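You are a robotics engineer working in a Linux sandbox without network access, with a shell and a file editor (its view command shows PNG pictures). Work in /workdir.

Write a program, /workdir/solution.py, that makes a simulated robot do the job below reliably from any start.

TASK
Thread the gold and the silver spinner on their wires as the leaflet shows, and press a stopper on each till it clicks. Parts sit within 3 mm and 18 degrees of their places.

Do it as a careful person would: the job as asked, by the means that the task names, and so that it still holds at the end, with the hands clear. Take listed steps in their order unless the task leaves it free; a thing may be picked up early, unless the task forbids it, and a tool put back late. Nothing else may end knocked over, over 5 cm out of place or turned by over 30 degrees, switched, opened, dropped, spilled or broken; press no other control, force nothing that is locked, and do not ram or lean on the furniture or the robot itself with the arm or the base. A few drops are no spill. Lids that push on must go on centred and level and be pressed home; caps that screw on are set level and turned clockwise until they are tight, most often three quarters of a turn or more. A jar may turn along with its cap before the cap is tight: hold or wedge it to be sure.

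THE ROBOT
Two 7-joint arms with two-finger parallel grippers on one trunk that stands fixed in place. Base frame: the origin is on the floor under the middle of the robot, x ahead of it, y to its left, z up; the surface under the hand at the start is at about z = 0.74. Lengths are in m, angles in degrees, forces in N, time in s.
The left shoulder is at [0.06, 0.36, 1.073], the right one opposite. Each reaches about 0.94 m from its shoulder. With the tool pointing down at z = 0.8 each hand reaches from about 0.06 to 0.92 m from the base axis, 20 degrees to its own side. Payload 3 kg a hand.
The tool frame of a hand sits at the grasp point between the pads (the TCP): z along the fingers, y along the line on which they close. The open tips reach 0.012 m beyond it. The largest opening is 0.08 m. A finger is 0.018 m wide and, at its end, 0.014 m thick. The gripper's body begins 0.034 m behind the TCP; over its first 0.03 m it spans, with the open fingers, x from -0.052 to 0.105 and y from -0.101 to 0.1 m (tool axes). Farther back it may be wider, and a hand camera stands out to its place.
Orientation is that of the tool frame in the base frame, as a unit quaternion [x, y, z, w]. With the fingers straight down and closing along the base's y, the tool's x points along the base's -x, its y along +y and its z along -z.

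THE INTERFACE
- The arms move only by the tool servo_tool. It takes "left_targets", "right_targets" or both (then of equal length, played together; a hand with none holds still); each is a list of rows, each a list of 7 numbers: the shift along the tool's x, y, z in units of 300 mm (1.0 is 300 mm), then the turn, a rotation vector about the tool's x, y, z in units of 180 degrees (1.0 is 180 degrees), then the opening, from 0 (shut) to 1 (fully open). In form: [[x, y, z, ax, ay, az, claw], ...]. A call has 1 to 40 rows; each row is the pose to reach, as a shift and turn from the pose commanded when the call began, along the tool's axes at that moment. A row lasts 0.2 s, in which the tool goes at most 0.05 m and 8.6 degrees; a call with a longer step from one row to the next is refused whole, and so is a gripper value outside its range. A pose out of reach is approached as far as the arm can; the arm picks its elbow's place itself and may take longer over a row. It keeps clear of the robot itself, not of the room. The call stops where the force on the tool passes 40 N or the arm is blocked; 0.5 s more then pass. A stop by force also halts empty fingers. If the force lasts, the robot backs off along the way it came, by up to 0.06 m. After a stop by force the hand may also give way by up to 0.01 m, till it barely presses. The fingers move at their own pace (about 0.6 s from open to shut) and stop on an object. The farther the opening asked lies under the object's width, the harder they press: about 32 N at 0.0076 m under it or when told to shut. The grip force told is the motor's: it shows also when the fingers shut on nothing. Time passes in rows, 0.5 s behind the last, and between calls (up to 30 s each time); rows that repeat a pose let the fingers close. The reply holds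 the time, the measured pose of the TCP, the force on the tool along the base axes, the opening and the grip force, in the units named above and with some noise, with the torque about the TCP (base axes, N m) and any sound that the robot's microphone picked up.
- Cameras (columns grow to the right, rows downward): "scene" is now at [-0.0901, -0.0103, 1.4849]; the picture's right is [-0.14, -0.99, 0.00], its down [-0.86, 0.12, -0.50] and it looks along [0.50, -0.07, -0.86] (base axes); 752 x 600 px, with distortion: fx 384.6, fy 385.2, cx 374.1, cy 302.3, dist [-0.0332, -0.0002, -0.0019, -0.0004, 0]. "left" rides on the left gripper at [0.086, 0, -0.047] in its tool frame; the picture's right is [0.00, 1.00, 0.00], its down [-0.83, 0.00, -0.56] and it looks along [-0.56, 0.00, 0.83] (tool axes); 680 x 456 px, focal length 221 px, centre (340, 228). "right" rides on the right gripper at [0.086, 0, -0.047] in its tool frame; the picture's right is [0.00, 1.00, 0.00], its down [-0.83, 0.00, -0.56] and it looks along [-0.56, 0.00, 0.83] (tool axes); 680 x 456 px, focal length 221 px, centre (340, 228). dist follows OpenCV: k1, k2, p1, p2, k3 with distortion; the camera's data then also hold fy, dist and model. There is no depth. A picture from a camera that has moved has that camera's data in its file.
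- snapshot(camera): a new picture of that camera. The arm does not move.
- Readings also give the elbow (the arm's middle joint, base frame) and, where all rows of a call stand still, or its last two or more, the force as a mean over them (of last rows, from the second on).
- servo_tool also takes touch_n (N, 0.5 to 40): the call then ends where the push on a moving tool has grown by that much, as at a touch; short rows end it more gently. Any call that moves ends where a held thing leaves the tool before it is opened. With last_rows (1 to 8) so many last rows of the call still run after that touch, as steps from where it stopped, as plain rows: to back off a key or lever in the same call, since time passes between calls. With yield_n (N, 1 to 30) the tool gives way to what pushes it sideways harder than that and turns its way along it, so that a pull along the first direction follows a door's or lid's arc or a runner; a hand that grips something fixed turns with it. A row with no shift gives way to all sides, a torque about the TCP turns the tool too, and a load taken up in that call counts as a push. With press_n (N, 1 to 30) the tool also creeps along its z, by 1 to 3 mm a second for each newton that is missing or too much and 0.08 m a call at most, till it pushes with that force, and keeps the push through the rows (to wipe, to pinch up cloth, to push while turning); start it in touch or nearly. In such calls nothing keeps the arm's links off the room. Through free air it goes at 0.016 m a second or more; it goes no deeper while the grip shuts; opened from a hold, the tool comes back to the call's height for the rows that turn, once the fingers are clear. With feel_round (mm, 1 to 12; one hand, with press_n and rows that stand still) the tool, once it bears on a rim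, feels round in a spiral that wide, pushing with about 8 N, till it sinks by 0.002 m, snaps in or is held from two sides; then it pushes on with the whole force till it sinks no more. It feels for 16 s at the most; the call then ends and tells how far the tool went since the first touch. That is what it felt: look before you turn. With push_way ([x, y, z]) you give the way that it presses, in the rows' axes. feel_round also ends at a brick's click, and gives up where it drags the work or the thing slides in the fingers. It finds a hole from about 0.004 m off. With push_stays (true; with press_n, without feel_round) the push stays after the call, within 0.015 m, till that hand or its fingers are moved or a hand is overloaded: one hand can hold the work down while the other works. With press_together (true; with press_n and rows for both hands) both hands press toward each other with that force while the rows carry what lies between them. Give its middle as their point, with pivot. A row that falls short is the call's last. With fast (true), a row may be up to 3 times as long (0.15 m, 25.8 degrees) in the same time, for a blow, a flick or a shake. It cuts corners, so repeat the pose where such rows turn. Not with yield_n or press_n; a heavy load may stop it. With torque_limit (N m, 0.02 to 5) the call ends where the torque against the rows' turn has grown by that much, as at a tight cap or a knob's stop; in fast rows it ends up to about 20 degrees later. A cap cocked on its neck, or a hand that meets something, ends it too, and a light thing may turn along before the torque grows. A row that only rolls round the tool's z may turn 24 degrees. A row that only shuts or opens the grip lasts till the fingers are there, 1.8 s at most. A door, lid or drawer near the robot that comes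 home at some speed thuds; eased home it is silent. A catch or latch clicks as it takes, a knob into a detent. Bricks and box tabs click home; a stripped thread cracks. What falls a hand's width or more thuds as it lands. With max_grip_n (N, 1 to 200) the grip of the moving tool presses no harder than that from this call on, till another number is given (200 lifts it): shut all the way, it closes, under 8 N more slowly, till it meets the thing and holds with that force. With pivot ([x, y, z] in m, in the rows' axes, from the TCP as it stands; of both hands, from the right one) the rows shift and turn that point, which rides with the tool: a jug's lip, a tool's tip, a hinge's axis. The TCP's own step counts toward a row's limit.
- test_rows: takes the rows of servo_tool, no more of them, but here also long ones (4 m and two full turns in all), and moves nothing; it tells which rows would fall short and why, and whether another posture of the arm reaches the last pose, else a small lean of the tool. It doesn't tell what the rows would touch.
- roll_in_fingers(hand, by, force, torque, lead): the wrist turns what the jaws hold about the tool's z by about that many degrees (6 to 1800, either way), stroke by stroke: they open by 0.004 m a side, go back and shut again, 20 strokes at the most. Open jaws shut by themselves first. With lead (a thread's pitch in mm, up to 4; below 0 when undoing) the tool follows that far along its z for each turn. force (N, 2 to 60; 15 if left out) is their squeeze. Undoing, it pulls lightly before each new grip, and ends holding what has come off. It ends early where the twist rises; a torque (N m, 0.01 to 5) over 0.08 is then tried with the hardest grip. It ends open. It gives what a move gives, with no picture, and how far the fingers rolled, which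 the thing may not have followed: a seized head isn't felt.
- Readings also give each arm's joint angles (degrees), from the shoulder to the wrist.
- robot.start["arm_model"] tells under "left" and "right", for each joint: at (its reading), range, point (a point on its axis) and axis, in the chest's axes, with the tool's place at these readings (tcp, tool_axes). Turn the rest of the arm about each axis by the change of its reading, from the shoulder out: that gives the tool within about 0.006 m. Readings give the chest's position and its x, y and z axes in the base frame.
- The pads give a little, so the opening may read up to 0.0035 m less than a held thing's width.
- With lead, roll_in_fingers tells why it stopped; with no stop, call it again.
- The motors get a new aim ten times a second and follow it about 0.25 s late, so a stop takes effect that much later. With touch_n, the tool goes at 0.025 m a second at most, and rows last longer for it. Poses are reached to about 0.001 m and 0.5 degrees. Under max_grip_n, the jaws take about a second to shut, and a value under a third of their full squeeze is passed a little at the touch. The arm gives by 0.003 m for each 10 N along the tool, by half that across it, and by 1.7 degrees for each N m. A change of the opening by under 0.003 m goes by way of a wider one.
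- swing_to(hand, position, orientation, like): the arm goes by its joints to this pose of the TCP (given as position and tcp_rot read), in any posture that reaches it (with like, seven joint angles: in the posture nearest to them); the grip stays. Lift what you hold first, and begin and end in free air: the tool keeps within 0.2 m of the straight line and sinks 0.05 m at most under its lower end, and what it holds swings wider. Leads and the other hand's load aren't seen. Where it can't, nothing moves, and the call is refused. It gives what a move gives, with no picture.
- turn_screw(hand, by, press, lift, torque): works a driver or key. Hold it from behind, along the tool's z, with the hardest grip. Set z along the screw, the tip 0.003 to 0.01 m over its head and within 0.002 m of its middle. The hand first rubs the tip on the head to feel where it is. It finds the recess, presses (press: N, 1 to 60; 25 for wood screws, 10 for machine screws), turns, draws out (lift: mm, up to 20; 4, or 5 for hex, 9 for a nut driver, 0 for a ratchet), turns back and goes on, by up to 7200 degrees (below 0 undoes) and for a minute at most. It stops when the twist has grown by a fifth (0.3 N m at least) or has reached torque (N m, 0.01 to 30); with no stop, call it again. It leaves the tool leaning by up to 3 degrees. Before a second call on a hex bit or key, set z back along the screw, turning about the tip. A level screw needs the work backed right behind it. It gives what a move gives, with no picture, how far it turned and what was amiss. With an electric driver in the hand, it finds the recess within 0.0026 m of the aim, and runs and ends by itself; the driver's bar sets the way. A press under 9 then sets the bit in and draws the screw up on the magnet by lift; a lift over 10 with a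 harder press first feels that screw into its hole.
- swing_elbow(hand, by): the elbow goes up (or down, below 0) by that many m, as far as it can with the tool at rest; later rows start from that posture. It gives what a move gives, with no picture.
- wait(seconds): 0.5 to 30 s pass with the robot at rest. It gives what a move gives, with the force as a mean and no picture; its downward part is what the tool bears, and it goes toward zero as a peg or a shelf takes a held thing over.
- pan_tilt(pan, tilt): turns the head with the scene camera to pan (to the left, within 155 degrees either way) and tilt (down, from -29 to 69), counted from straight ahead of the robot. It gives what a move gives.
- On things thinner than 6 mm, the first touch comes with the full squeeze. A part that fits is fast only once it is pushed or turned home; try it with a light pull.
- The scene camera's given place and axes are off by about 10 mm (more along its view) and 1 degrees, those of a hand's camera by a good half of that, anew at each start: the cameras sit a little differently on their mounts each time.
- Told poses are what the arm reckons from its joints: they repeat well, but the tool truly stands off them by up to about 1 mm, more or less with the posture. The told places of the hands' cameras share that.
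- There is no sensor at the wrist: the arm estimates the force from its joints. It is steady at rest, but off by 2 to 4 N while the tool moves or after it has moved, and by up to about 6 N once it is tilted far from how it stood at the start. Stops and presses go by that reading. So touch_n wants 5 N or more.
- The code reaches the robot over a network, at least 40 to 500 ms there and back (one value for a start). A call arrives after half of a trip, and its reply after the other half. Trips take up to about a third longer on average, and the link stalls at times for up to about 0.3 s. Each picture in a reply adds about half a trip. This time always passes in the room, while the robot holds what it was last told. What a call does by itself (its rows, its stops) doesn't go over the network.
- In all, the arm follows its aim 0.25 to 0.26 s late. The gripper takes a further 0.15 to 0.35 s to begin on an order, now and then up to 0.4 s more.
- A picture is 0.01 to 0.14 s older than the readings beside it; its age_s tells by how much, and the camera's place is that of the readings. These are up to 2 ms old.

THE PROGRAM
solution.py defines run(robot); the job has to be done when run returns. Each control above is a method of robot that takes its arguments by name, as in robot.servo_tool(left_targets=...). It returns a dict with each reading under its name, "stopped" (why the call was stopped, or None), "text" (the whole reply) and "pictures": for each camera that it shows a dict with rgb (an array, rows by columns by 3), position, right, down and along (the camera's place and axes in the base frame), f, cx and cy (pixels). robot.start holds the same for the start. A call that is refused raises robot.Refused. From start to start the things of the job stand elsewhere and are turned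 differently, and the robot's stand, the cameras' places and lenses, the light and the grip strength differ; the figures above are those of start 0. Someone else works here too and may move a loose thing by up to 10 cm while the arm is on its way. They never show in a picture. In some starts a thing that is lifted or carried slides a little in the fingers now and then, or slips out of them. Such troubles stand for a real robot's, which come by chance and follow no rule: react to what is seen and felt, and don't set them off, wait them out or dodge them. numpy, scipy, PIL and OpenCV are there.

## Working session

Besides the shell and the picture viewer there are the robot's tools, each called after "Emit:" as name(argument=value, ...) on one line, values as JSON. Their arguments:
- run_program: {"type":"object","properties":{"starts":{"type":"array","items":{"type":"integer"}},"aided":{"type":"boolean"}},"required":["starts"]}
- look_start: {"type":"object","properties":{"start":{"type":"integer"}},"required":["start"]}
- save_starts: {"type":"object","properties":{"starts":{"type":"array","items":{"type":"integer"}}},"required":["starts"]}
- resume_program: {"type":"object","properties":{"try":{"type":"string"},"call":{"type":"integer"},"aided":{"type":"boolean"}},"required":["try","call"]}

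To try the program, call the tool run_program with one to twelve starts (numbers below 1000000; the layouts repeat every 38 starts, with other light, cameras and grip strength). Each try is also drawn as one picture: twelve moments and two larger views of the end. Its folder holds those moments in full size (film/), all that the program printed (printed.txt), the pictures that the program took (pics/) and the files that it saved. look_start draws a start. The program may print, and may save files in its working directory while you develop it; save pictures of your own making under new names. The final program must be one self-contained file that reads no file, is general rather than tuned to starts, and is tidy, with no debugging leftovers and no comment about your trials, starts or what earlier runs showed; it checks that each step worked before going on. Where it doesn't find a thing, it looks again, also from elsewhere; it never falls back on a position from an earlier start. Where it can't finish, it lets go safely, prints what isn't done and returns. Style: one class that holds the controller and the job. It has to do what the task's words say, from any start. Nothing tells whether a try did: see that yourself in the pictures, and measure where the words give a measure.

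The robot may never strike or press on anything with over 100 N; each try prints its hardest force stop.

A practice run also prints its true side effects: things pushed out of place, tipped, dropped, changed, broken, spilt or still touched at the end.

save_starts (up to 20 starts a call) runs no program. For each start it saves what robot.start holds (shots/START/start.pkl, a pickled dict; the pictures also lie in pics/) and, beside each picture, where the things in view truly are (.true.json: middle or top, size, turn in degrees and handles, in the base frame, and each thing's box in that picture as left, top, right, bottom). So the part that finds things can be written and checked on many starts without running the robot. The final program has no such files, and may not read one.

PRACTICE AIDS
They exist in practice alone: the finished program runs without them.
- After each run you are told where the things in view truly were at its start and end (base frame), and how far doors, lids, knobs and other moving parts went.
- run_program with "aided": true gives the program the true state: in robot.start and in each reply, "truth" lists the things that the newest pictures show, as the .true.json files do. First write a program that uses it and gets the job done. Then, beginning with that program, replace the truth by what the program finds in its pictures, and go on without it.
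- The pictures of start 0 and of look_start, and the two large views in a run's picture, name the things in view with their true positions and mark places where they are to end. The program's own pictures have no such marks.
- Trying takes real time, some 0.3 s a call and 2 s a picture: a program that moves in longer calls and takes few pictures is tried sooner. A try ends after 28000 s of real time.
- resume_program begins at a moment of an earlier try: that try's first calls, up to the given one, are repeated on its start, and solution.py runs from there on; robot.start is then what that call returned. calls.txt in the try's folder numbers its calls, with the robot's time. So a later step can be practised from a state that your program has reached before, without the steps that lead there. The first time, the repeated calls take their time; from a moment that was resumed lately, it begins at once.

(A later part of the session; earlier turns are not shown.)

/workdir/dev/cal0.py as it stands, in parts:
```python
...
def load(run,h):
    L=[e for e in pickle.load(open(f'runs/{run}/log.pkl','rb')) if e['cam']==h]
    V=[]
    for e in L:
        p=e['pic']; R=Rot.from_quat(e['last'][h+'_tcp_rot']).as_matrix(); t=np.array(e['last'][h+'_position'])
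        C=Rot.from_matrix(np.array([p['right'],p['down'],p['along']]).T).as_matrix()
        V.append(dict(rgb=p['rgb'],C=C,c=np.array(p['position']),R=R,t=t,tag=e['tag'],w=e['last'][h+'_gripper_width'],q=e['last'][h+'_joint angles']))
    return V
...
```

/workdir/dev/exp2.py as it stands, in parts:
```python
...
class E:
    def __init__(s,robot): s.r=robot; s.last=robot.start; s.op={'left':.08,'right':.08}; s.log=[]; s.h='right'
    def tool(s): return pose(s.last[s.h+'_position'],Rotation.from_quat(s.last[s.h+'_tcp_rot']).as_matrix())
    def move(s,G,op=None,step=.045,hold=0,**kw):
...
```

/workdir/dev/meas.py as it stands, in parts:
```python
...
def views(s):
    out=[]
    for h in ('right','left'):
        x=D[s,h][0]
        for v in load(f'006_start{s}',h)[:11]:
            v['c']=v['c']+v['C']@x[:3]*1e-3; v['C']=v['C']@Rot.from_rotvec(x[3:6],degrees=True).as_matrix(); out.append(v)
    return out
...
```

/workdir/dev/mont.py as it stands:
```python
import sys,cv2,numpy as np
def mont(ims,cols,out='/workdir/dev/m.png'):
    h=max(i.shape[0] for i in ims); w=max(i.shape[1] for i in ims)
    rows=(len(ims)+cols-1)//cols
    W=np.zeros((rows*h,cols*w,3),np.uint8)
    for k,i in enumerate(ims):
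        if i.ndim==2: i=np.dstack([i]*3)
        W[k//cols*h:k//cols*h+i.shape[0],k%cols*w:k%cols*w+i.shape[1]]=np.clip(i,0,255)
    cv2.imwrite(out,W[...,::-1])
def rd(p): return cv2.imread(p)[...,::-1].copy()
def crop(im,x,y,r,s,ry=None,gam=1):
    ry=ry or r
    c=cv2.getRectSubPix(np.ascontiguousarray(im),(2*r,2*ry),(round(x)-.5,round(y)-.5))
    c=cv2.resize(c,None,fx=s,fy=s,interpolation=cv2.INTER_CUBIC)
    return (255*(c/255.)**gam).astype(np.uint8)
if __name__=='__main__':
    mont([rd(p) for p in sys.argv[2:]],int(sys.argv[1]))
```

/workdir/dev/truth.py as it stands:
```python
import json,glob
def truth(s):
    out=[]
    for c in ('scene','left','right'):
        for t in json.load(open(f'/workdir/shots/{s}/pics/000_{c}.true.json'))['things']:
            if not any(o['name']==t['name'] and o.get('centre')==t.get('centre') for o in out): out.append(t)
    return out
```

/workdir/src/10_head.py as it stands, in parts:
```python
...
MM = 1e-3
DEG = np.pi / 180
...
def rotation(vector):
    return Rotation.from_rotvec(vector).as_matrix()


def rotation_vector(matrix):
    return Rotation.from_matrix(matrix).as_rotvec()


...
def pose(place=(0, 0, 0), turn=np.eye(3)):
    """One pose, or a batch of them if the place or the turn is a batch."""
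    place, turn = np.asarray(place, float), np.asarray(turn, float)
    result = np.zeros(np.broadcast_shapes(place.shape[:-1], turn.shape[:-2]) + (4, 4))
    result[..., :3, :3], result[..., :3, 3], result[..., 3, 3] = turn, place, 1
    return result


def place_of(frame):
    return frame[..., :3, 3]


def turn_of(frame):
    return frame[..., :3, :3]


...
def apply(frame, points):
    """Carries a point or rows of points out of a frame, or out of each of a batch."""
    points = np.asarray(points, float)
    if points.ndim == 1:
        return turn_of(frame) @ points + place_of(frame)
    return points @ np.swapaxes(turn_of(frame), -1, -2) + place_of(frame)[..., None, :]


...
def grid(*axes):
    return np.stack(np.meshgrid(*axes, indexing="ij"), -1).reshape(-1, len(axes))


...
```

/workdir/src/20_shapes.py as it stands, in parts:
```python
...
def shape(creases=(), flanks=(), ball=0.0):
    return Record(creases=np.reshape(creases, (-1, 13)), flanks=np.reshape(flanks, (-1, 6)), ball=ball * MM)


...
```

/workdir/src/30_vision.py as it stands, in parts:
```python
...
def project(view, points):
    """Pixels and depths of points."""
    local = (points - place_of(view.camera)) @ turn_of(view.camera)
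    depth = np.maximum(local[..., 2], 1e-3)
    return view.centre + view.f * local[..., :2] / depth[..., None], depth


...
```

Emit:
run_program(starts=[0,3,4,6,7,11,15,16,21,22,25,29], aided=true)

```text
start 0: the program ran to its end; ended at 53 s after 34 calls; force stops 0; side effects: none; picture: runs/009_start0/film.png
truly, at the start (base frame, m): spinner jig middle [0.456, -0.042, 0.811], turned -7.0 degrees; red bead middle [0.781, 0.016, 0.747], turned 127.0 degrees; brass spinner body middle [0.765, 0.305, 0.753], turned 5.0 degrees; yellow bead middle [0.684, 0.271, 0.755], turned -96.0 degrees; black bead middle [0.681, 0.143, 0.76], turned 88.0 degrees; gold spinner blade middle [0.462, 0.076, 0.744], turned 75.0 degrees; orange bead middle [0.613, 0.206, 0.76], turned 88.0 degrees; green bead middle [0.757, -0.04, 0.747], turned -20.0 degrees; nickel spinner body middle [0.609, 0.069, 0.753], turned -138.0 degrees; white bead middle [0.605, -0.407, 0.746], turned 70.0 degrees; blue bead middle [0.665, -0.194, 0.76], turned -83.0 degrees; silver spinner blade middle [0.668, -0.095, 0.744], turned 52.0 degrees; pink bead middle [0.602, -0.262, 0.76], turned -83.0 degrees; wire stopper middle [0.498, 0.045, 0.746], turned 5.0 degrees; wire stopper middle [0.754, -0.103, 0.746], turned 172.0 degrees; silver spinner board middle [0.627, -0.259, 0.769], turned -83.0 degrees
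truly, at the end (base frame, m): spinner jig middle [0.456, -0.042, 0.811], turned -7.0 degrees; red bead middle [0.781, 0.016, 0.747], turned 127.0 degrees; brass spinner body middle [0.765, 0.305, 0.753], turned 5.0 degrees; yellow bead middle [0.684, 0.271, 0.755], turned -96.0 degrees; black bead middle [0.681, 0.143, 0.76], turned 88.0 degrees; gold spinner blade middle [0.462, 0.076, 0.744], turned 75.0 degrees; orange bead middle [0.613, 0.206, 0.76], turned 88.0 degrees; green bead middle [0.757, -0.04, 0.747], turned -20.0 degrees; nickel spinner body middle [0.609, 0.069, 0.753], turned -138.0 degrees; white bead middle [0.605, -0.407, 0.746], turned 70.0 degrees; blue bead middle [0.665, -0.194, 0.76], turned -83.0 degrees; silver spinner blade middle [0.668, -0.095, 0.744], turned 52.0 degrees; pink bead middle [0.602, -0.262, 0.76], turned -83.0 degrees; wire stopper middle [0.498, 0.045, 0.746], turned 5.0 degrees; wire stopper middle [0.754, -0.103, 0.746], turned 172.0 degrees; gold spinner board middle [0.638, 0.205, 0.769], turned -92.0 degrees

start 3: the program ran to its end; ended at 51 s after 34 calls; force stops 0; side effects: none; picture: runs/009_start3/film.png
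truly, at the start (base frame, m): spinner jig middle [0.704, -0.129, 0.811], turned 4.0 degrees; red bead middle [0.82, 0.29, 0.747], turned 162.0 degrees; brass spinner body middle [0.841, -0.108, 0.753], turned -109.0 degrees; yellow bead middle [0.782, -0.036, 0.746], turned 37.0 degrees; black bead middle [0.776, 0.062, 0.76], turned 87.0 degrees; gold spinner blade middle [0.869, 0.035, 0.747], turned 114.0 degrees; orange bead middle [0.71, 0.126, 0.76], turned 87.0 degrees; green bead middle [0.636, -0.28, 0.747], turned -7.0 degrees; nickel spinner body middle [0.688, -0.199, 0.746], turned -154.0 degrees; white bead middle [0.658, -0.376, 0.755], turned 5.0 degrees; blue bead middle [0.804, -0.284, 0.76], turned -97.0 degrees; silver spinner blade middle [0.694, -0.43, 0.75], turned -61.0 degrees; pink bead middle [0.727, -0.335, 0.76], turned -97.0 degrees; wire stopper middle [0.875, 0.137, 0.746], turned -150.0 degrees; wire stopper middle [0.86, -0.194, 0.746], turned -71.0 degrees; silver spinner board middle [0.752, -0.338, 0.769], turned -97.0 degrees
truly, at the end (base frame, m): spinner jig middle [0.704, -0.129, 0.811], turned 4.0 degrees; brass spinner body middle [0.841, -0.108, 0.753], turned -109.0 degrees; yellow bead middle [0.782, -0.036, 0.746], turned 37.0 degrees; black bead middle [0.776, 0.062, 0.76], turned 87.0 degrees; gold spinner blade middle [0.869, 0.035, 0.747], turned 114.0 degrees; orange bead middle [0.71, 0.126, 0.76], turned 87.0 degrees; green bead middle [0.636, -0.28, 0.747], turned -7.0 degrees; nickel spinner body middle [0.688, -0.199, 0.746], turned -154.0 degrees; silver spinner blade middle [0.694, -0.43, 0.75], turned -61.0 degrees; pink bead middle [0.727, -0.335, 0.76], turned -97.0 degrees; gold spinner board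 middle [0.735, 0.125, 0.769], turned -93.0 degrees

start 4: the program ran to its end; ended at 52 s after 34 calls; force stops 0; side effects: none; picture: runs/009_start4/film.png
truly, at the start (base frame, m): spinner jig middle [0.676, -0.148, 0.811], turned -145.0 degrees; red bead middle [0.738, 0.19, 0.756], turned 68.0 degrees; brass spinner body middle [0.616, -0.031, 0.753], turned -52.0 degrees; yellow bead middle [0.811, 0.142, 0.755], turned 136.0 degrees; black bead middle [0.78, 0.053, 0.76], turned 90.0 degrees; gold spinner blade middle [0.652, 0.142, 0.748], turned 40.0 degrees; orange bead middle [0.71, 0.114, 0.76], turned 90.0 degrees; green bead middle [0.833, -0.536, 0.747], turned -23.0 degrees; nickel spinner body middle [0.843, -0.421, 0.753], turned -140.0 degrees; white bead middle [0.706, -0.528, 0.746], turned -21.0 degrees; blue bead middle [0.77, -0.325, 0.76], turned -88.0 degrees; silver spinner blade middle [0.845, -0.463, 0.744], turned -87.0 degrees; pink bead middle [0.702, -0.386, 0.76], turned -88.0 degrees; wire stopper middle [0.843, 0.194, 0.746], turned 89.0 degrees; wire stopper middle [0.862, -0.338, 0.746], turned 101.0 degrees; gold spinner board middle [0.735, 0.113, 0.769], turned -90.0 degrees
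truly, at the end (base frame, m): spinner jig middle [0.76, -0.142, 0.811], turned -146.0 degrees; red bead middle [0.738, 0.19, 0.756], turned 68.0 degrees; brass spinner body middle [0.616, -0.031, 0.753], turned -52.0 degrees; black bead middle [0.78, 0.053, 0.76], turned 90.0 degrees; gold spinner blade middle [0.652, 0.142, 0.748], turned 40.0 degrees; orange bead middle [0.71, 0.114, 0.76], turned 90.0 degrees; nickel spinner body middle [0.843, -0.421, 0.753], turned -140.0 degrees; blue bead middle [0.77, -0.325, 0.76], turned -88.0 degrees; silver spinner blade middle [0.845, -0.463, 0.744], turned -87.0 degrees; gold spinner board middle [0.735, 0.113, 0.769], turned -90.0 degrees

start 6: the program ran to its end; ended at 63 s after 34 calls; force stops 0; side effects: none; picture: runs/009_start6/film.png
truly, at the start (base frame, m): spinner jig middle [0.622, 0.011, 0.811], turned 103.0 degrees; red bead middle [0.723, 0.113, 0.747], turned 178.0 degrees; brass spinner body middle [0.574, 0.345, 0.753], turned 11.0 degrees; yellow bead middle [0.722, 0.397, 0.746], turned 119.0 degrees; black bead middle [0.734, 0.183, 0.76], turned 90.0 degrees; gold spinner blade middle [0.825, 0.328, 0.744], turned -174.0 degrees; orange bead middle [0.665, 0.244, 0.76], turned 90.0 degrees; green bead middle [0.664, -0.325, 0.756], turned -147.0 degrees; nickel spinner body middle [0.578, -0.331, 0.753], turned -58.0 degrees; white bead middle [0.766, -0.102, 0.746], turned 119.0 degrees; blue bead middle [0.744, -0.196, 0.76], turned -89.0 degrees; silver spinner blade middle [0.797, -0.155, 0.746], turned -65.0 degrees; pink bead middle [0.675, -0.257, 0.76], turned -89.0 degrees; wire stopper middle [0.561, 0.213, 0.746], turned 97.0 degrees; wire stopper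 middle [0.8, -0.261, 0.746], turned 90.0 degrees; gold spinner board middle [0.69, 0.243, 0.769], turned -90.0 degrees
truly, at the end (base frame, m): spinner jig middle [0.564, 0.02, 0.811], turned 97.0 degrees; red bead middle [0.723, 0.113, 0.747], turned 178.0 degrees; brass spinner body middle [0.574, 0.345, 0.753], turned 11.0 degrees; yellow bead middle [0.722, 0.397, 0.746], turned 119.0 degrees; black bead middle [0.734, 0.183, 0.76], turned 90.0 degrees; gold spinner blade middle [0.825, 0.328, 0.744], turned -174.0 degrees; orange bead middle [0.665, 0.244, 0.76], turned 90.0 degrees; green bead middle [0.664, -0.325, 0.756], turned -147.0 degrees; nickel spinner body middle [0.578, -0.331, 0.753], turned -58.0 degrees; white bead middle [0.766, -0.102, 0.746], turned 119.0 degrees; silver spinner blade middle [0.797, -0.155, 0.746], turned -65.0 degrees; pink bead middle [0.675, -0.257, 0.76], turned -89.0 degrees; wire stopper middle [0.561, 0.213, 0.746], turned 97.0 degrees; gold spinner board middle [0.69, 0.243, 0.769], turned -90.0 degrees

start 7: the program ran to its end; ended at 53 s after 34 calls; force stops 0; side effects: none; picture: runs/009_start7/film.png
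truly, at the start (base frame, m): spinner jig middle [0.673, 0.024, 0.811], turned -179.0 degrees; red bead middle [0.507, 0.243, 0.747], turned 3.0 degrees; brass spinner body middle [0.534, 0.064, 0.753], turned -168.0 degrees; yellow bead middle [0.709, 0.223, 0.755], turned 80.0 degrees; black bead middle [0.683, 0.139, 0.76], turned 93.0 degrees; gold spinner blade middle [0.573, 0.07, 0.747], turned 77.0 degrees; orange bead middle [0.61, 0.196, 0.76], turned 93.0 degrees; green bead middle [0.748, -0.074, 0.747], turned 102.0 degrees; nickel spinner body middle [0.641, -0.249, 0.762], turned -172.0 degrees; white bead middle [0.698, -0.038, 0.746], turned -124.0 degrees; blue bead middle [0.669, -0.201, 0.76], turned -80.0 degrees; silver spinner blade middle [0.533, -0.099, 0.744], turned 160.0 degrees; pink bead middle [0.611, -0.272, 0.76], turned -80.0 degrees; wire stopper middle [0.681, 0.341, 0.746], turned 2.0 degrees; wire stopper middle [0.643, -0.1, 0.746], turned -23.0 degrees; silver spinner board middle [0.635, -0.268, 0.769], turned -80.0 degrees
truly, at the end (base frame, m): spinner jig middle [0.673, 0.024, 0.811], turned -179.0 degrees; red bead middle [0.507, 0.243, 0.747], turned 3.0 degrees; brass spinner body middle [0.534, 0.064, 0.753], turned -168.0 degrees; yellow bead middle [0.709, 0.223, 0.755], turned 80.0 degrees; black bead middle [0.683, 0.139, 0.76], turned 93.0 degrees; gold spinner blade middle [0.573, 0.07, 0.747], turned 77.0 degrees; orange bead middle [0.61, 0.196, 0.76], turned 93.0 degrees; green bead middle [0.748, -0.074, 0.747], turned 102.0 degrees; nickel spinner body middle [0.641, -0.249, 0.762], turned -172.0 degrees; white bead middle [0.698, -0.038, 0.746], turned -124.0 degrees; blue bead middle [0.669,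 -0.201, 0.76], turned -80.0 degrees; silver spinner blade middle [0.533, -0.099, 0.744], turned 160.0 degrees; pink bead middle [0.611, -0.272, 0.76], turned -80.0 degrees; wire stopper middle [0.681, 0.341, 0.746], turned 2.0 degrees; gold spinner board middle [0.635, 0.197, 0.769], turned -87.0 degrees

start 11: the program ran to its end; ended at 47 s after 34 calls; force stops 0; side effects: none; picture: runs/009_start11/film.png
truly, at the start (base frame, m): spinner jig middle [0.595, -0.065, 0.811], turned -164.0 degrees; red bead middle [0.528, 0.077, 0.747], turned -160.0 degrees; brass spinner body middle [0.613, 0.239, 0.762], turned -149.0 degrees; yellow bead middle [0.621, 0.034, 0.746], turned 59.0 degrees; black bead middle [0.705, 0.075, 0.76], turned 83.0 degrees; gold spinner blade middle [0.818, -0.013, 0.744], turned -124.0 degrees; orange bead middle [0.642, 0.143, 0.76], turned 83.0 degrees; green bead middle [0.763, -0.29, 0.756], turned 143.0 degrees; nickel spinner body middle [0.796, -0.124, 0.753], turned 23.0 degrees; white bead middle [0.619, -0.345, 0.755], turned 0.0 degrees; blue bead middle [0.733, -0.283, 0.76], turned -90.0 degrees; silver spinner blade middle [0.563, -0.255, 0.744], turned 106.0 degrees; pink bead middle [0.663, -0.343, 0.76], turned -90.0 degrees; wire stopper middle [0.824, 0.202, 0.746], turned 41.0 degrees; wire stopper middle [0.576, -0.36, 0.746], turned -159.0 degrees; gold spinner board middle [0.667, 0.14, 0.769], turned -97.0 degrees
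truly, at the end (base frame, m): spinner jig middle [0.668, -0.125, 0.811], turned -159.0 degrees; red bead middle [0.528, 0.077, 0.747], turned -160.0 degrees; brass spinner body middle [0.613, 0.239, 0.762], turned -149.0 degrees; yellow bead middle [0.621, 0.034, 0.746], turned 59.0 degrees; black bead middle [0.705, 0.075, 0.76], turned 83.0 degrees; gold spinner blade middle [0.818, -0.013, 0.744], turned -124.0 degrees; orange bead middle [0.642, 0.143, 0.76], turned 83.0 degrees; green bead middle [0.763, -0.29, 0.756], turned 143.0 degrees; nickel spinner body middle [0.796, -0.124, 0.753], turned 23.0 degrees; white bead middle [0.619, -0.345, 0.755], turned 0.0 degrees; blue bead middle [0.733, -0.283, 0.76], turned -90.0 degrees; silver spinner blade middle [0.563, -0.255, 0.744], turned 106.0 degrees; pink bead middle [0.663, -0.343, 0.76], turned -90.0 degrees; wire stopper middle [0.576, -0.36, 0.746], turned -159.0 degrees; gold spinner board middle [0.667, 0.14, 0.769], turned -97.0 degrees

start 15: the program ran to its end; ended at 47 s after 34 calls; force stops 0; side effects: none; picture: runs/009_start15/film.png
truly, at the start (base frame, m): spinner jig middle [0.759, -0.142, 0.811], turned -26.0 degrees; red bead middle [0.676, 0.175, 0.756], turned -86.0 degrees; brass spinner body middle [0.697, -0.246, 0.753], turned -19.0 degrees; yellow bead middle [0.709, -0.02, 0.746], turned -31.0 degrees; black bead middle [0.783, 0.037, 0.76], turned 90.0 degrees; gold spinner blade middle [0.871, 0.109, 0.744], turned -123.0 degrees; orange bead middle [0.713, 0.097, 0.76], turned 90.0 degrees; green bead middle [0.878, -0.441, 0.747], turned 114.0 degrees; nickel spinner body middle [0.66, -0.484, 0.762], turned 152.0 degrees; white bead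 middle [0.627, -0.222, 0.746], turned 62.0 degrees; blue bead middle [0.783, -0.333, 0.76], turned -90.0 degrees; silver spinner blade middle [0.719, -0.312, 0.753], turned -159.0 degrees; pink bead middle [0.713, -0.393, 0.76], turned -90.0 degrees; wire stopper middle [0.76, -0.027, 0.746], turned -100.0 degrees; wire stopper middle [0.863, -0.519, 0.746], turned 58.0 degrees; silver spinner board middle [0.738, -0.393, 0.769], turned -90.0 degrees
truly, at the end (base frame, m): spinner jig middle [0.718, -0.09, 0.811], turned -26.0 degrees; red bead middle [0.676, 0.175, 0.756], turned -86.0 degrees; brass spinner body middle [0.697, -0.246, 0.753], turned -19.0 degrees; yellow bead middle [0.709, -0.02, 0.746], turned -31.0 degrees; gold spinner blade middle [0.871, 0.109, 0.744], turned -123.0 degrees; orange bead middle [0.713, 0.097, 0.76], turned 90.0 degrees; nickel spinner body middle [0.66, -0.484, 0.762], turned 152.0 degrees; white bead middle [0.627, -0.222, 0.746], turned 62.0 degrees; silver spinner blade middle [0.719, -0.312, 0.753], turned -159.0 degrees; wire stopper middle [0.76, -0.027, 0.746], turned -100.0 degrees; gold spinner board middle [0.738, 0.097, 0.769], turned -90.0 degrees

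start 16: the program ran to its end; ended at 59 s after 34 calls; force stops 0; side effects: none; picture: runs/009_start16/film.png
truly, at the start (base frame, m): spinner jig middle [0.588, -0.108, 0.811], turned -24.0 degrees; red bead middle [0.895, 0.142, 0.747], turned 124.0 degrees; brass spinner body middle [0.808, -0.041, 0.753], turned 70.0 degrees; yellow bead middle [0.715, 0.185, 0.755], turned -153.0 degrees; black bead middle [0.829, 0.074, 0.76], turned 89.0 degrees; gold spinner blade middle [0.827, 0.33, 0.744], turned -34.0 degrees; orange bead middle [0.76, 0.136, 0.76], turned 89.0 degrees; green bead middle [0.722, -0.18, 0.747], turned 108.0 degrees; nickel spinner body middle [0.707, -0.462, 0.746], turned 6.0 degrees; white bead middle [0.811, -0.33, 0.755], turned 127.0 degrees; blue bead middle [0.85, -0.296, 0.76], turned -96.0 degrees; silver spinner blade middle [0.788, -0.073, 0.744], turned -60.0 degrees; pink bead middle [0.774, -0.348, 0.76], turned -96.0 degrees; wire stopper middle [0.862, -0.194, 0.746], turned 31.0 degrees; wire stopper middle [0.762, -0.042, 0.746], turned -145.0 degrees; gold spinner board middle [0.785, 0.135, 0.769], turned -91.0 degrees
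truly, at the end (base frame, m): spinner jig middle [0.588, -0.108, 0.811], turned -24.0 degrees; brass spinner body middle [0.808, -0.041, 0.753], turned 70.0 degrees; yellow bead middle [0.715, 0.185, 0.755], turned -153.0 degrees; gold spinner blade middle [0.827, 0.33, 0.744], turned -34.0 degrees; nickel spinner body middle [0.707, -0.462, 0.746], turned 6.0 degrees; silver spinner blade middle [0.788, -0.073, 0.744], turned -60.0 degrees; gold spinner board middle [0.785, 0.135, 0.769], turned -91.0 degrees

start 21: the program ran to its end; ended at 47 s after 34 calls; force stops 0; side effects: none; picture: runs/009_start21/film.png
truly, at the start (base frame, m): spinner jig middle [0.594, -0.029, 0.811], turned -63.0 degrees; red bead middle [0.584, 0.303, 0.748], turned 35.0 degrees; brass spinner body middle [0.812, 0.315, 0.753], turned 50.0 degrees; yellow bead middle [0.771, 0.122, 0.755], turned 69.0 degrees; black bead middle [0.733, 0.137, 0.76], turned 90.0 degrees; gold spinner blade middle [0.553, 0.164, 0.744], turned 119.0 degrees; orange bead middle [0.663, 0.197, 0.76], turned 90.0 degrees; green bead middle [0.741, 0.021, 0.747], turned 135.0 degrees; nickel spinner body middle [0.641, -0.417, 0.753], turned -53.0 degrees; white bead middle [0.772, -0.382, 0.755], turned -155.0 degrees; blue bead middle [0.733, -0.233, 0.76], turned -90.0 degrees; silver spinner blade middle [0.833, -0.193, 0.747], turned -79.0 degrees; pink bead middle [0.663, -0.293, 0.76], turned -90.0 degrees; wire stopper middle [0.735, 0.069, 0.746], turned -175.0 degrees; wire stopper middle [0.805, -0.304, 0.746], turned 158.0 degrees; silver spinner board middle [0.688, -0.293, 0.769], turned -90.0 degrees
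truly, at the end (base frame, m): spinner jig middle [0.594, -0.029, 0.811], turned -63.0 degrees; red bead middle [0.584, 0.303, 0.748], turned 35.0 degrees; brass spinner body middle [0.812, 0.315, 0.753], turned 50.0 degrees; yellow bead middle [0.771, 0.122, 0.755], turned 69.0 degrees; black bead middle [0.733, 0.137, 0.76], turned 90.0 degrees; gold spinner blade middle [0.553, 0.164, 0.744], turned 119.0 degrees; orange bead middle [0.663, 0.197, 0.76], turned 90.0 degrees; green bead middle [0.741, 0.021, 0.747], turned 135.0 degrees; nickel spinner body middle [0.641, -0.417, 0.753], turned -53.0 degrees; blue bead middle [0.733, -0.233, 0.76], turned -90.0 degrees; silver spinner blade middle [0.833, -0.193, 0.747], turned -79.0 degrees; pink bead middle [0.663, -0.293, 0.76], turned -90.0 degrees; wire stopper middle [0.735, 0.069, 0.746], turned -175.0 degrees; gold spinner board middle [0.688, 0.197, 0.769], turned -90.0 degrees

start 22: the program ran to its end; ended at 44 s after 34 calls; force stops 0; side effects: none; picture: runs/009_start22/film.png
truly, at the start (base frame, m): spinner jig middle [0.651, -0.026, 0.811], turned 17.0 degrees; red bead middle [0.625, 0.288, 0.756], turned -77.0 degrees; brass spinner body middle [0.81, 0.213, 0.753], turned -13.0 degrees; yellow bead middle [0.768, 0.254, 0.755], turned 159.0 degrees; black bead middle [0.733, 0.137, 0.76], turned 90.0 degrees; gold spinner blade middle [0.782, 0.149, 0.748], turned -133.0 degrees; orange bead middle [0.663, 0.197, 0.76], turned 90.0 degrees; green bead middle [0.794, -0.117, 0.747], turned 162.0 degrees; nickel spinner body middle [0.758, -0.124, 0.753], turned 42.0 degrees; white bead middle [0.565, -0.122, 0.746], turned 43.0 degrees; blue bead middle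 [0.74, -0.222, 0.76], turned -81.0 degrees; silver spinner blade middle [0.681, -0.412, 0.747], turned -24.0 degrees; pink bead middle [0.68, -0.292, 0.76], turned -81.0 degrees; wire stopper middle [0.763, 0.322, 0.746], turned 124.0 degrees; wire stopper middle [0.584, -0.373, 0.746], turned 144.0 degrees; silver spinner board middle [0.704, -0.288, 0.769], turned -81.0 degrees
truly, at the end (base frame, m): spinner jig middle [0.651, -0.026, 0.811], turned 17.0 degrees; red bead middle [0.625, 0.288, 0.756], turned -77.0 degrees; brass spinner body middle [0.81, 0.213, 0.753], turned -13.0 degrees; yellow bead middle [0.768, 0.254, 0.755], turned 159.0 degrees; black bead middle [0.733, 0.137, 0.76], turned 90.0 degrees; gold spinner blade middle [0.782, 0.149, 0.748], turned -133.0 degrees; orange bead middle [0.663, 0.197, 0.76], turned 90.0 degrees; nickel spinner body middle [0.758, -0.124, 0.753], turned 42.0 degrees; white bead middle [0.565, -0.122, 0.746], turned 43.0 degrees; blue bead middle [0.74, -0.222, 0.76], turned -81.0 degrees; silver spinner blade middle [0.681, -0.412, 0.747], turned -24.0 degrees; pink bead middle [0.68, -0.292, 0.76], turned -81.0 degrees; wire stopper middle [0.763, 0.322, 0.746], turned 124.0 degrees; gold spinner board middle [0.688, 0.197, 0.769], turned -90.0 degrees

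start 25: the program ran to its end; ended at 61 s after 34 calls; force stops 0; side effects: none; picture: runs/009_start25/film.png
truly, at the start (base frame, m): spinner jig middle [0.772, -0.017, 0.811], turned -169.0 degrees; red bead middle [0.63, 0.051, 0.747], turned 128.0 degrees; brass spinner body middle [0.881, 0.185, 0.753], turned 144.0 degrees; yellow bead middle [0.761, 0.416, 0.746], turned 150.0 degrees; black bead middle [0.761, 0.194, 0.76], turned 83.0 degrees; gold spinner blade middle [0.759, 0.348, 0.748], turned -78.0 degrees; orange bead middle [0.699, 0.262, 0.76], turned 83.0 degrees; green bead middle [0.896, -0.211, 0.747], turned -115.0 degrees; nickel spinner body middle [0.674, -0.129, 0.753], turned -18.0 degrees; white bead middle [0.59, -0.191, 0.746], turned -43.0 degrees; blue bead middle [0.801, -0.189, 0.76], turned -89.0 degrees; silver spinner blade middle [0.788, -0.405, 0.744], turned 0.0 degrees; pink bead middle [0.732, -0.251, 0.76], turned -89.0 degrees; wire stopper middle [0.595, 0.171, 0.746], turned -28.0 degrees; wire stopper middle [0.884, -0.311, 0.746], turned -69.0 degrees; gold spinner board middle [0.724, 0.259, 0.769], turned -97.0 degrees
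truly, at the end (base frame, m): spinner jig middle [0.772, -0.017, 0.811], turned -169.0 degrees; red bead middle [0.63, 0.051, 0.747], turned 128.0 degrees; brass spinner body middle [0.881, 0.185, 0.753], turned 144.0 degrees; black bead middle [0.761, 0.194, 0.76], turned 83.0 degrees; gold spinner blade middle [0.759, 0.348, 0.748], turned -78.0 degrees; orange bead middle [0.699, 0.262, 0.76], turned 83.0 degrees; nickel spinner body middle [0.674, -0.129, 0.753], turned -18.0 degrees; white bead middle [0.59, -0.191, 0.746], turned -43.0 degrees; silver spinner blade middle [0.788, -0.405, 0.744], turned 0.0 degrees; pink bead middle [0.732, -0.251, 0.76], turned -89.0 degrees; wire stopper middle [0.595, 0.171, 0.746], turned -28.0 degrees; gold spinner board middle [0.724, 0.259, 0.769], turned -97.0 degrees

start 29: the program ran to its end; ended at 54 s after 34 calls; force stops 0; side effects: none; picture: runs/009_start29/film.png
truly, at the start (base frame, m): spinner jig middle [0.593, 0.066, 0.811], turned -126.0 degrees; red bead middle [0.825, 0.272, 0.747], turned -173.0 degrees; brass spinner body middle [0.728, 0.173, 0.746], turned -180.0 degrees; yellow bead middle [0.81, 0.348, 0.746], turned 118.0 degrees; black bead middle [0.733, 0.237, 0.76], turned 90.0 degrees; gold spinner blade middle [0.718, 0.413, 0.747], turned -160.0 degrees; orange bead middle [0.663, 0.297, 0.76], turned 90.0 degrees; green bead middle [0.813, -0.185, 0.747], turned -75.0 degrees; nickel spinner body middle [0.75, -0.304, 0.753], turned 144.0 degrees; white bead middle [0.72, -0.295, 0.746], turned -125.0 degrees; blue bead middle [0.744, -0.13, 0.76], turned -102.0 degrees; silver spinner blade middle [0.789, -0.084, 0.745], turned -12.0 degrees; pink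 bead middle [0.663, -0.174, 0.76], turned -102.0 degrees; wire stopper middle [0.567, 0.271, 0.746], turned 45.0 degrees; wire stopper middle [0.832, 0.032, 0.746], turned -135.0 degrees; silver spinner board middle [0.687, -0.179, 0.769], turned -102.0 degrees
truly, at the end (base frame, m): spinner jig middle [0.593, 0.066, 0.811], turned -126.0 degrees; brass spinner body middle [0.728, 0.173, 0.746], turned -180.0 degrees; black bead middle [0.733, 0.237, 0.76], turned 90.0 degrees; gold spinner blade middle [0.718, 0.413, 0.747], turned -160.0 degrees; green bead middle [0.813, -0.185, 0.747], turned -75.0 degrees; nickel spinner body middle [0.75, -0.304, 0.753], turned 144.0 degrees; white bead middle [0.72, -0.295, 0.746], turned -125.0 degrees; silver spinner blade middle [0.789, -0.084, 0.745], turned -12.0 degrees; pink bead middle [0.663, -0.174, 0.76], turned -102.0 degrees; wire stopper middle [0.567, 0.271, 0.746], turned 45.0 degrees; gold spinner board middle [0.688, 0.297, 0.769], turned -90.0 degrees; silver spinner board middle [0.687, -0.179, 0.769], turned -102.0 degrees
```

```bash
cd /workdir && python - <<'E'
exec(open('/workdir/dev/lib.py').read())
L=pickle.load(open('runs/009_start4/log.pkl','rb'))
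mont([cv2.resize(l[2],None,fx=.6,fy=.6,interpolation=cv2.INTER_AREA) for l in L],4)
E
```

```text
(no output)
```

View /workdir/dev/m.png

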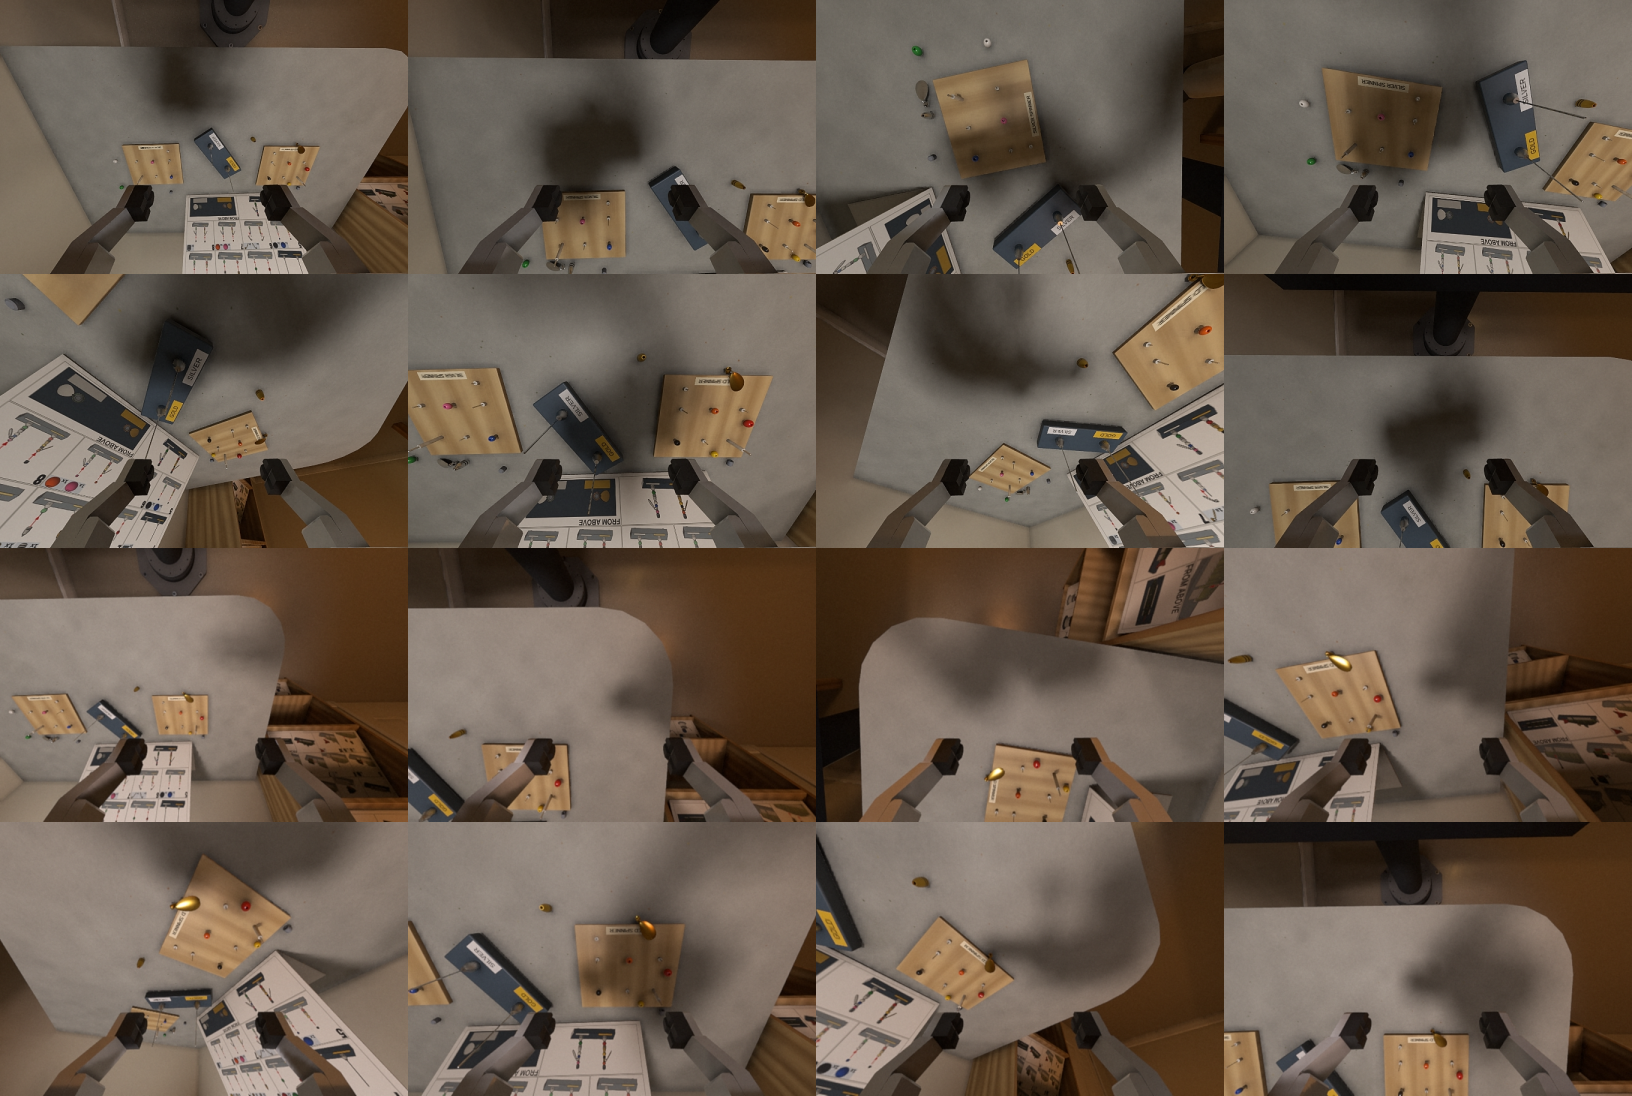

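```bash
cd /workdir && cat > src/35_camera.py <<'E'
# ---------------------------------------------------------------- the hand cameras

def make_view(picture, tool, opening, mount):
    """A view from a picture; mount corrects the camera's told pose."""
    axes = np.transpose([picture[name] for name in ("right", "down", "along")])
    view = Record(rgb=picture["rgb"], camera=pose(picture["position"], rotation(rotation_vector(axes))) @ mount,
                  f=picture["f"], centre=np.array([picture["cx"], picture["cy"]]) - 0.5, tool=tool, edges=None,
                  hidden=np.pad(np.zeros(np.subtract(picture["rgb"].shape[:2], 6), bool), 3, constant_values=True))
    for side in (-1, 1):
        pad, finger = grid([-9.5, 9.5], [-0.5, 14], [-6, 10.3]), grid([-11.5, 11.5], [8, 29], [-38])
        for corners in (pad, np.vstack([grid([-9.5, 9.5], [8, 15], [10.3]), finger])):
            view.hidden |= covered(view, apply(tool, (corners * MM + Y * opening / 2) * [1, side, 1]))
    view.hidden |= covered(view, apply(tool, grid([-22, 22], [-100, 100], [-35, -50]) * MM))
    return view


def covered(view, corners):
    """The mask of the pixels that a convex solid covers."""
    ends = np.array(list(itertools.combinations(corners, 2)))
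    points = np.linspace(ends[:, 0], ends[:, 1], 12).reshape(-1, 3)
    pixels, depth = project(view, points)
    mask = np.zeros(view.hidden.shape, np.uint8)
    if np.any(depth > 0.01):
        cv2.fillConvexPoly(mask, cv2.convexHull(np.rint(pixels[depth > 0.01]).astype(np.int32)), 1)
    return mask > 0


def window(view, centre, radius):
    """The part of a view that shows a ball of that radius, or None if it is out of the picture."""
    pixel, depth = project(view, centre)
    if not np.all((pixel > 0) & (pixel < view.hidden.shape[::-1])):
        return None
    half = radius * np.hypot(view.f, pixel - view.centre) / depth + 8
    (left, top), (right, bottom) = np.maximum(pixel - half, 0).astype(int), (pixel + half).astype(int)
    hidden = np.pad(view.hidden[top:bottom, left:right][2:-2, 2:-2], 2, constant_values=True)
    return Record(**{**vars(view), "rgb": view.rgb[top:bottom, left:right].copy(), "hidden": hidden,
                     "centre": view.centre - [left, top], "edges": None})


def windows(views, centre, radius):
    return [part for view in views if (part := window(view, centre, radius))]


def mount_error(views):
    """The correction of the camera's pose that makes the rays to matching spots meet, and how many do."""
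    sift = cv2.SIFT_create(contrastThreshold=0.02, enable_precise_upscale=True)
    spots = []
    for view in views:
        grey = (255 * (cv2.cvtColor(view.rgb, cv2.COLOR_RGB2GRAY) / 255) ** 0.6).astype(np.uint8)
        spots.append(sift.detectAndCompute(grey, cv2.erode(np.uint8(~view.hidden), np.ones((31, 31)))))
    matches = np.array([
        (i, j, *spots[i][0][best.queryIdx].pt, *spots[j][0][best.trainIdx].pt)
        for i, j in itertools.combinations(range(len(views)), 2) if min(len(spots[i][0]), len(spots[j][0])) > 2
        for best, second in cv2.BFMatcher().knnMatch(spots[i][1], spots[j][1], k=2)
        if best.distance < 0.75 * second.distance and spots[i][0][best.queryIdx].size < 8]).reshape(-1, 3, 2)
    pairs, rays = matches[:, 0].astype(int), np.insert((matches[:, 1:] - views[0].centre) / views[0].f, 2, 1, axis=2)
    told = np.array([view.camera for view in views])

    def correction(values):
        return pose(values[:3] * MM, rotation(values[3:] * DEG))

    def misses(values):
        cameras = (told @ correction(values))[pairs]
        sights = np.einsum("npij,npj->npi", turn_of(cameras), rays)
        planes = np.cross(np.diff(place_of(cameras), axis=1), sights[:, ::-1])
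        slopes = np.einsum("npji,npj->npi", turn_of(cameras), planes)[..., :2]
        return np.append(views[0].f * (sights * planes)[:, 0].sum(1) / np.linalg.norm(slopes, axis=(1, 2)),
                         values / [30, 30, 30, 3, 3, 3])

    values = np.zeros(6)
    for scale in (3, 1, 0.3):
        values = least_squares(misses, values, loss="cauchy", f_scale=scale).x
    return correction(values), np.sum(np.abs(misses(values)) < 1)


E
cat >> dev/lib.py <<'E'
def pic(rgb,cam): return dict(rgb=rgb,position=cam[:3,3],right=cam[:3,0],down=cam[:3,1],along=cam[:3,2],f=220.8,cx=340,cy=228)
def p6(M): return np.r_[place_of(M)*1e3,rotation_vector(turn_of(M))/DEG]
S12=[0,3,4,6,7,11,15,16,21,22,25,29]
def survey(s):
    L=pickle.load(open(f'/workdir/runs/009_start{s}/log.pkl','rb')); C=pickle.load(open('/workdir/dev/cal9.pkl','rb'))
    return [make_view(pic(l[2],l[3]),l[4],l[5],C[s,l[0]]) for l in L]
E
cat > dev/cal9.py <<'E'
exec(open('/workdir/dev/lib.py').read())
C={}
for s in S12:
    L=pickle.load(open(f'runs/009_start{s}/log.pkl','rb'))
    for h in ('right','left'):
        t=time.time(); V=[make_view(pic(l[2],l[3]),l[4],l[5],np.eye(4)) for l in L if l[0]==h]
        M,n=mount_error(V); C[s,h]=M; t=time.time()-t
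        M2,n2=mount_error([make_view(pic(l[2],l[3]),l[4],l[5],M) for l in L if l[0]==h][2:])
        print(s,h,p6(M),n,'%.1fs'%t,p6(M2),n2)
pickle.dump(C,open('dev/cal9.pkl','wb'))
ims=[]
for s in (4,7,16,25):
    v=survey(s)[9]; im=v.rgb.copy(); im[cv2.morphologyEx(np.uint8(v.hidden),cv2.MORPH_GRADIENT,np.ones((2,2)))>0]=(0,255,0); ims.append(im[256:])
mont(ims,2)
E
python dev/cal9.py
```

```text
0 right [-0.47  5.66  2.85  0.1   0.09  0.04] 219 0.8s [ 0.33 -0.7   0.81 -0.   -0.03  0.01] 102
0 left [ -3.99   0.66 -11.2    0.34   0.59  -0.27] 326 0.8s [-0.12 -1.    0.16 -0.18  0.02 -0.01] 138
3 right [-3.56 12.19 -6.47 -0.25  0.69  0.36] 160 0.7s [  3.48 -10.    11.16  -0.41   0.07   0.02] 49
3 left [ 2.33  0.58  7.14 -0.23 -0.22 -1.18] 319 0.6s [-0.02 -0.31  0.23 -0.04 -0.   -0.01] 222
4 right [-4.3  -1.81  1.76  0.18  0.68 -0.06] 142 0.6s [-0.45 -0.14  0.87  0.    0.06  0.02] 66
4 left [ 2.63 -5.12  1.32 -0.07 -0.43  0.52] 330 0.6s [ 0.21  0.04  0.22 -0.02 -0.03  0.01] 241
6 right [0.33 3.   5.89 0.3  0.36 0.75] 184 0.6s [-7.34  8.41 -7.52 -0.01  0.54 -0.11] 86
6 left [ 3.21 -3.98  0.55  0.36  0.25 -0.16] 237 0.6s [-0.15  0.04  0.37  0.06  0.01  0.02] 129
7 right [-0.28 -6.01 10.03 -0.23  0.03 -0.53] 315 0.8s [ 0.01 -0.62  0.21 -0.09 -0.02  0.03] 224
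7 left [ 0.11  0.48 -5.12 -0.22  0.15 -0.79] 301 1.4s [-0.17  0.01 -0.08 -0.01  0.03  0.02] 156
11 right [-0.34 -5.28  1.32  0.03  0.46  0.26] 234 0.9s [-0.15  0.28  0.02  0.02  0.01  0.02] 131
11 left [-0.81 -2.99  2.06  0.16 -0.19  0.15] 272 0.8s [ 0.09 -0.15  0.02 -0.02 -0.03 -0.02] 145
15 right [ 0.74  2.29  2.37  0.53 -0.13  0.11] 240 0.9s [-0.04  0.8  -0.67  0.04 -0.01 -0.02] 147
15 left [-4.37 -4.33 11.29  0.04  0.05  0.98] 278 0.8s [-0.26 -0.17  0.03  0.01  0.05 -0.  ] 192
16 right [  8.85  -3.74 -12.61  -0.04   0.33   0.79] 186 0.7s [-0.04  0.06  0.27 -0.04 -0.03 -0.02] 81
16 left [ -1.29  -0.76 -10.98  -0.05  -0.08  -0.57] 198 0.7s [ 0.53 -1.95  1.39 -0.32 -0.15 -0.05] 138
21 right [-4.32 -1.05 -5.5  -0.49 -0.44 -0.16] 288 0.7s [-0.19 -0.03  0.03 -0.    0.03 -0.02] 147
21 left [-4.44 -2.75 -5.67  0.63 -0.06  0.19] 223 0.7s [-0.05 -0.61  0.2  -0.12  0.   -0.  ] 142
22 right [-1.68 -5.89 -6.26  0.2   0.56  0.19] 214 0.8s [-0.03  0.25 -0.2   0.02  0.   -0.  ] 127
22 left [-1.77 -4.04 -0.07 -0.12 -0.2   0.04] 243 0.7s [-0.14  0.71 -0.29  0.14  0.02 -0.01] 114
25 right [ 3.58  6.82 -1.97 -0.18  0.4  -0.2 ] 225 0.7s [ 0.4   0.15 -0.03  0.1  -0.05 -0.02] 101
25 left [ 1.62 -0.64 15.09  0.57 -0.28  0.04] 312 0.7s [ 1.73  2.81 -3.3   0.06 -0.15  0.08] 139
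29 right [ 1.92 -3.49 -7.06  0.63  0.04 -0.21] 147 0.8s [-0.41  0.79 -0.11  0.12  0.06  0.02] 80
29 left [ 6.33  2.22  2.71  0.36 -0.44 -0.05] 344 0.9s [ 0.18 -0.12  0.21 -0.01 -0.03  0.01] 182
```

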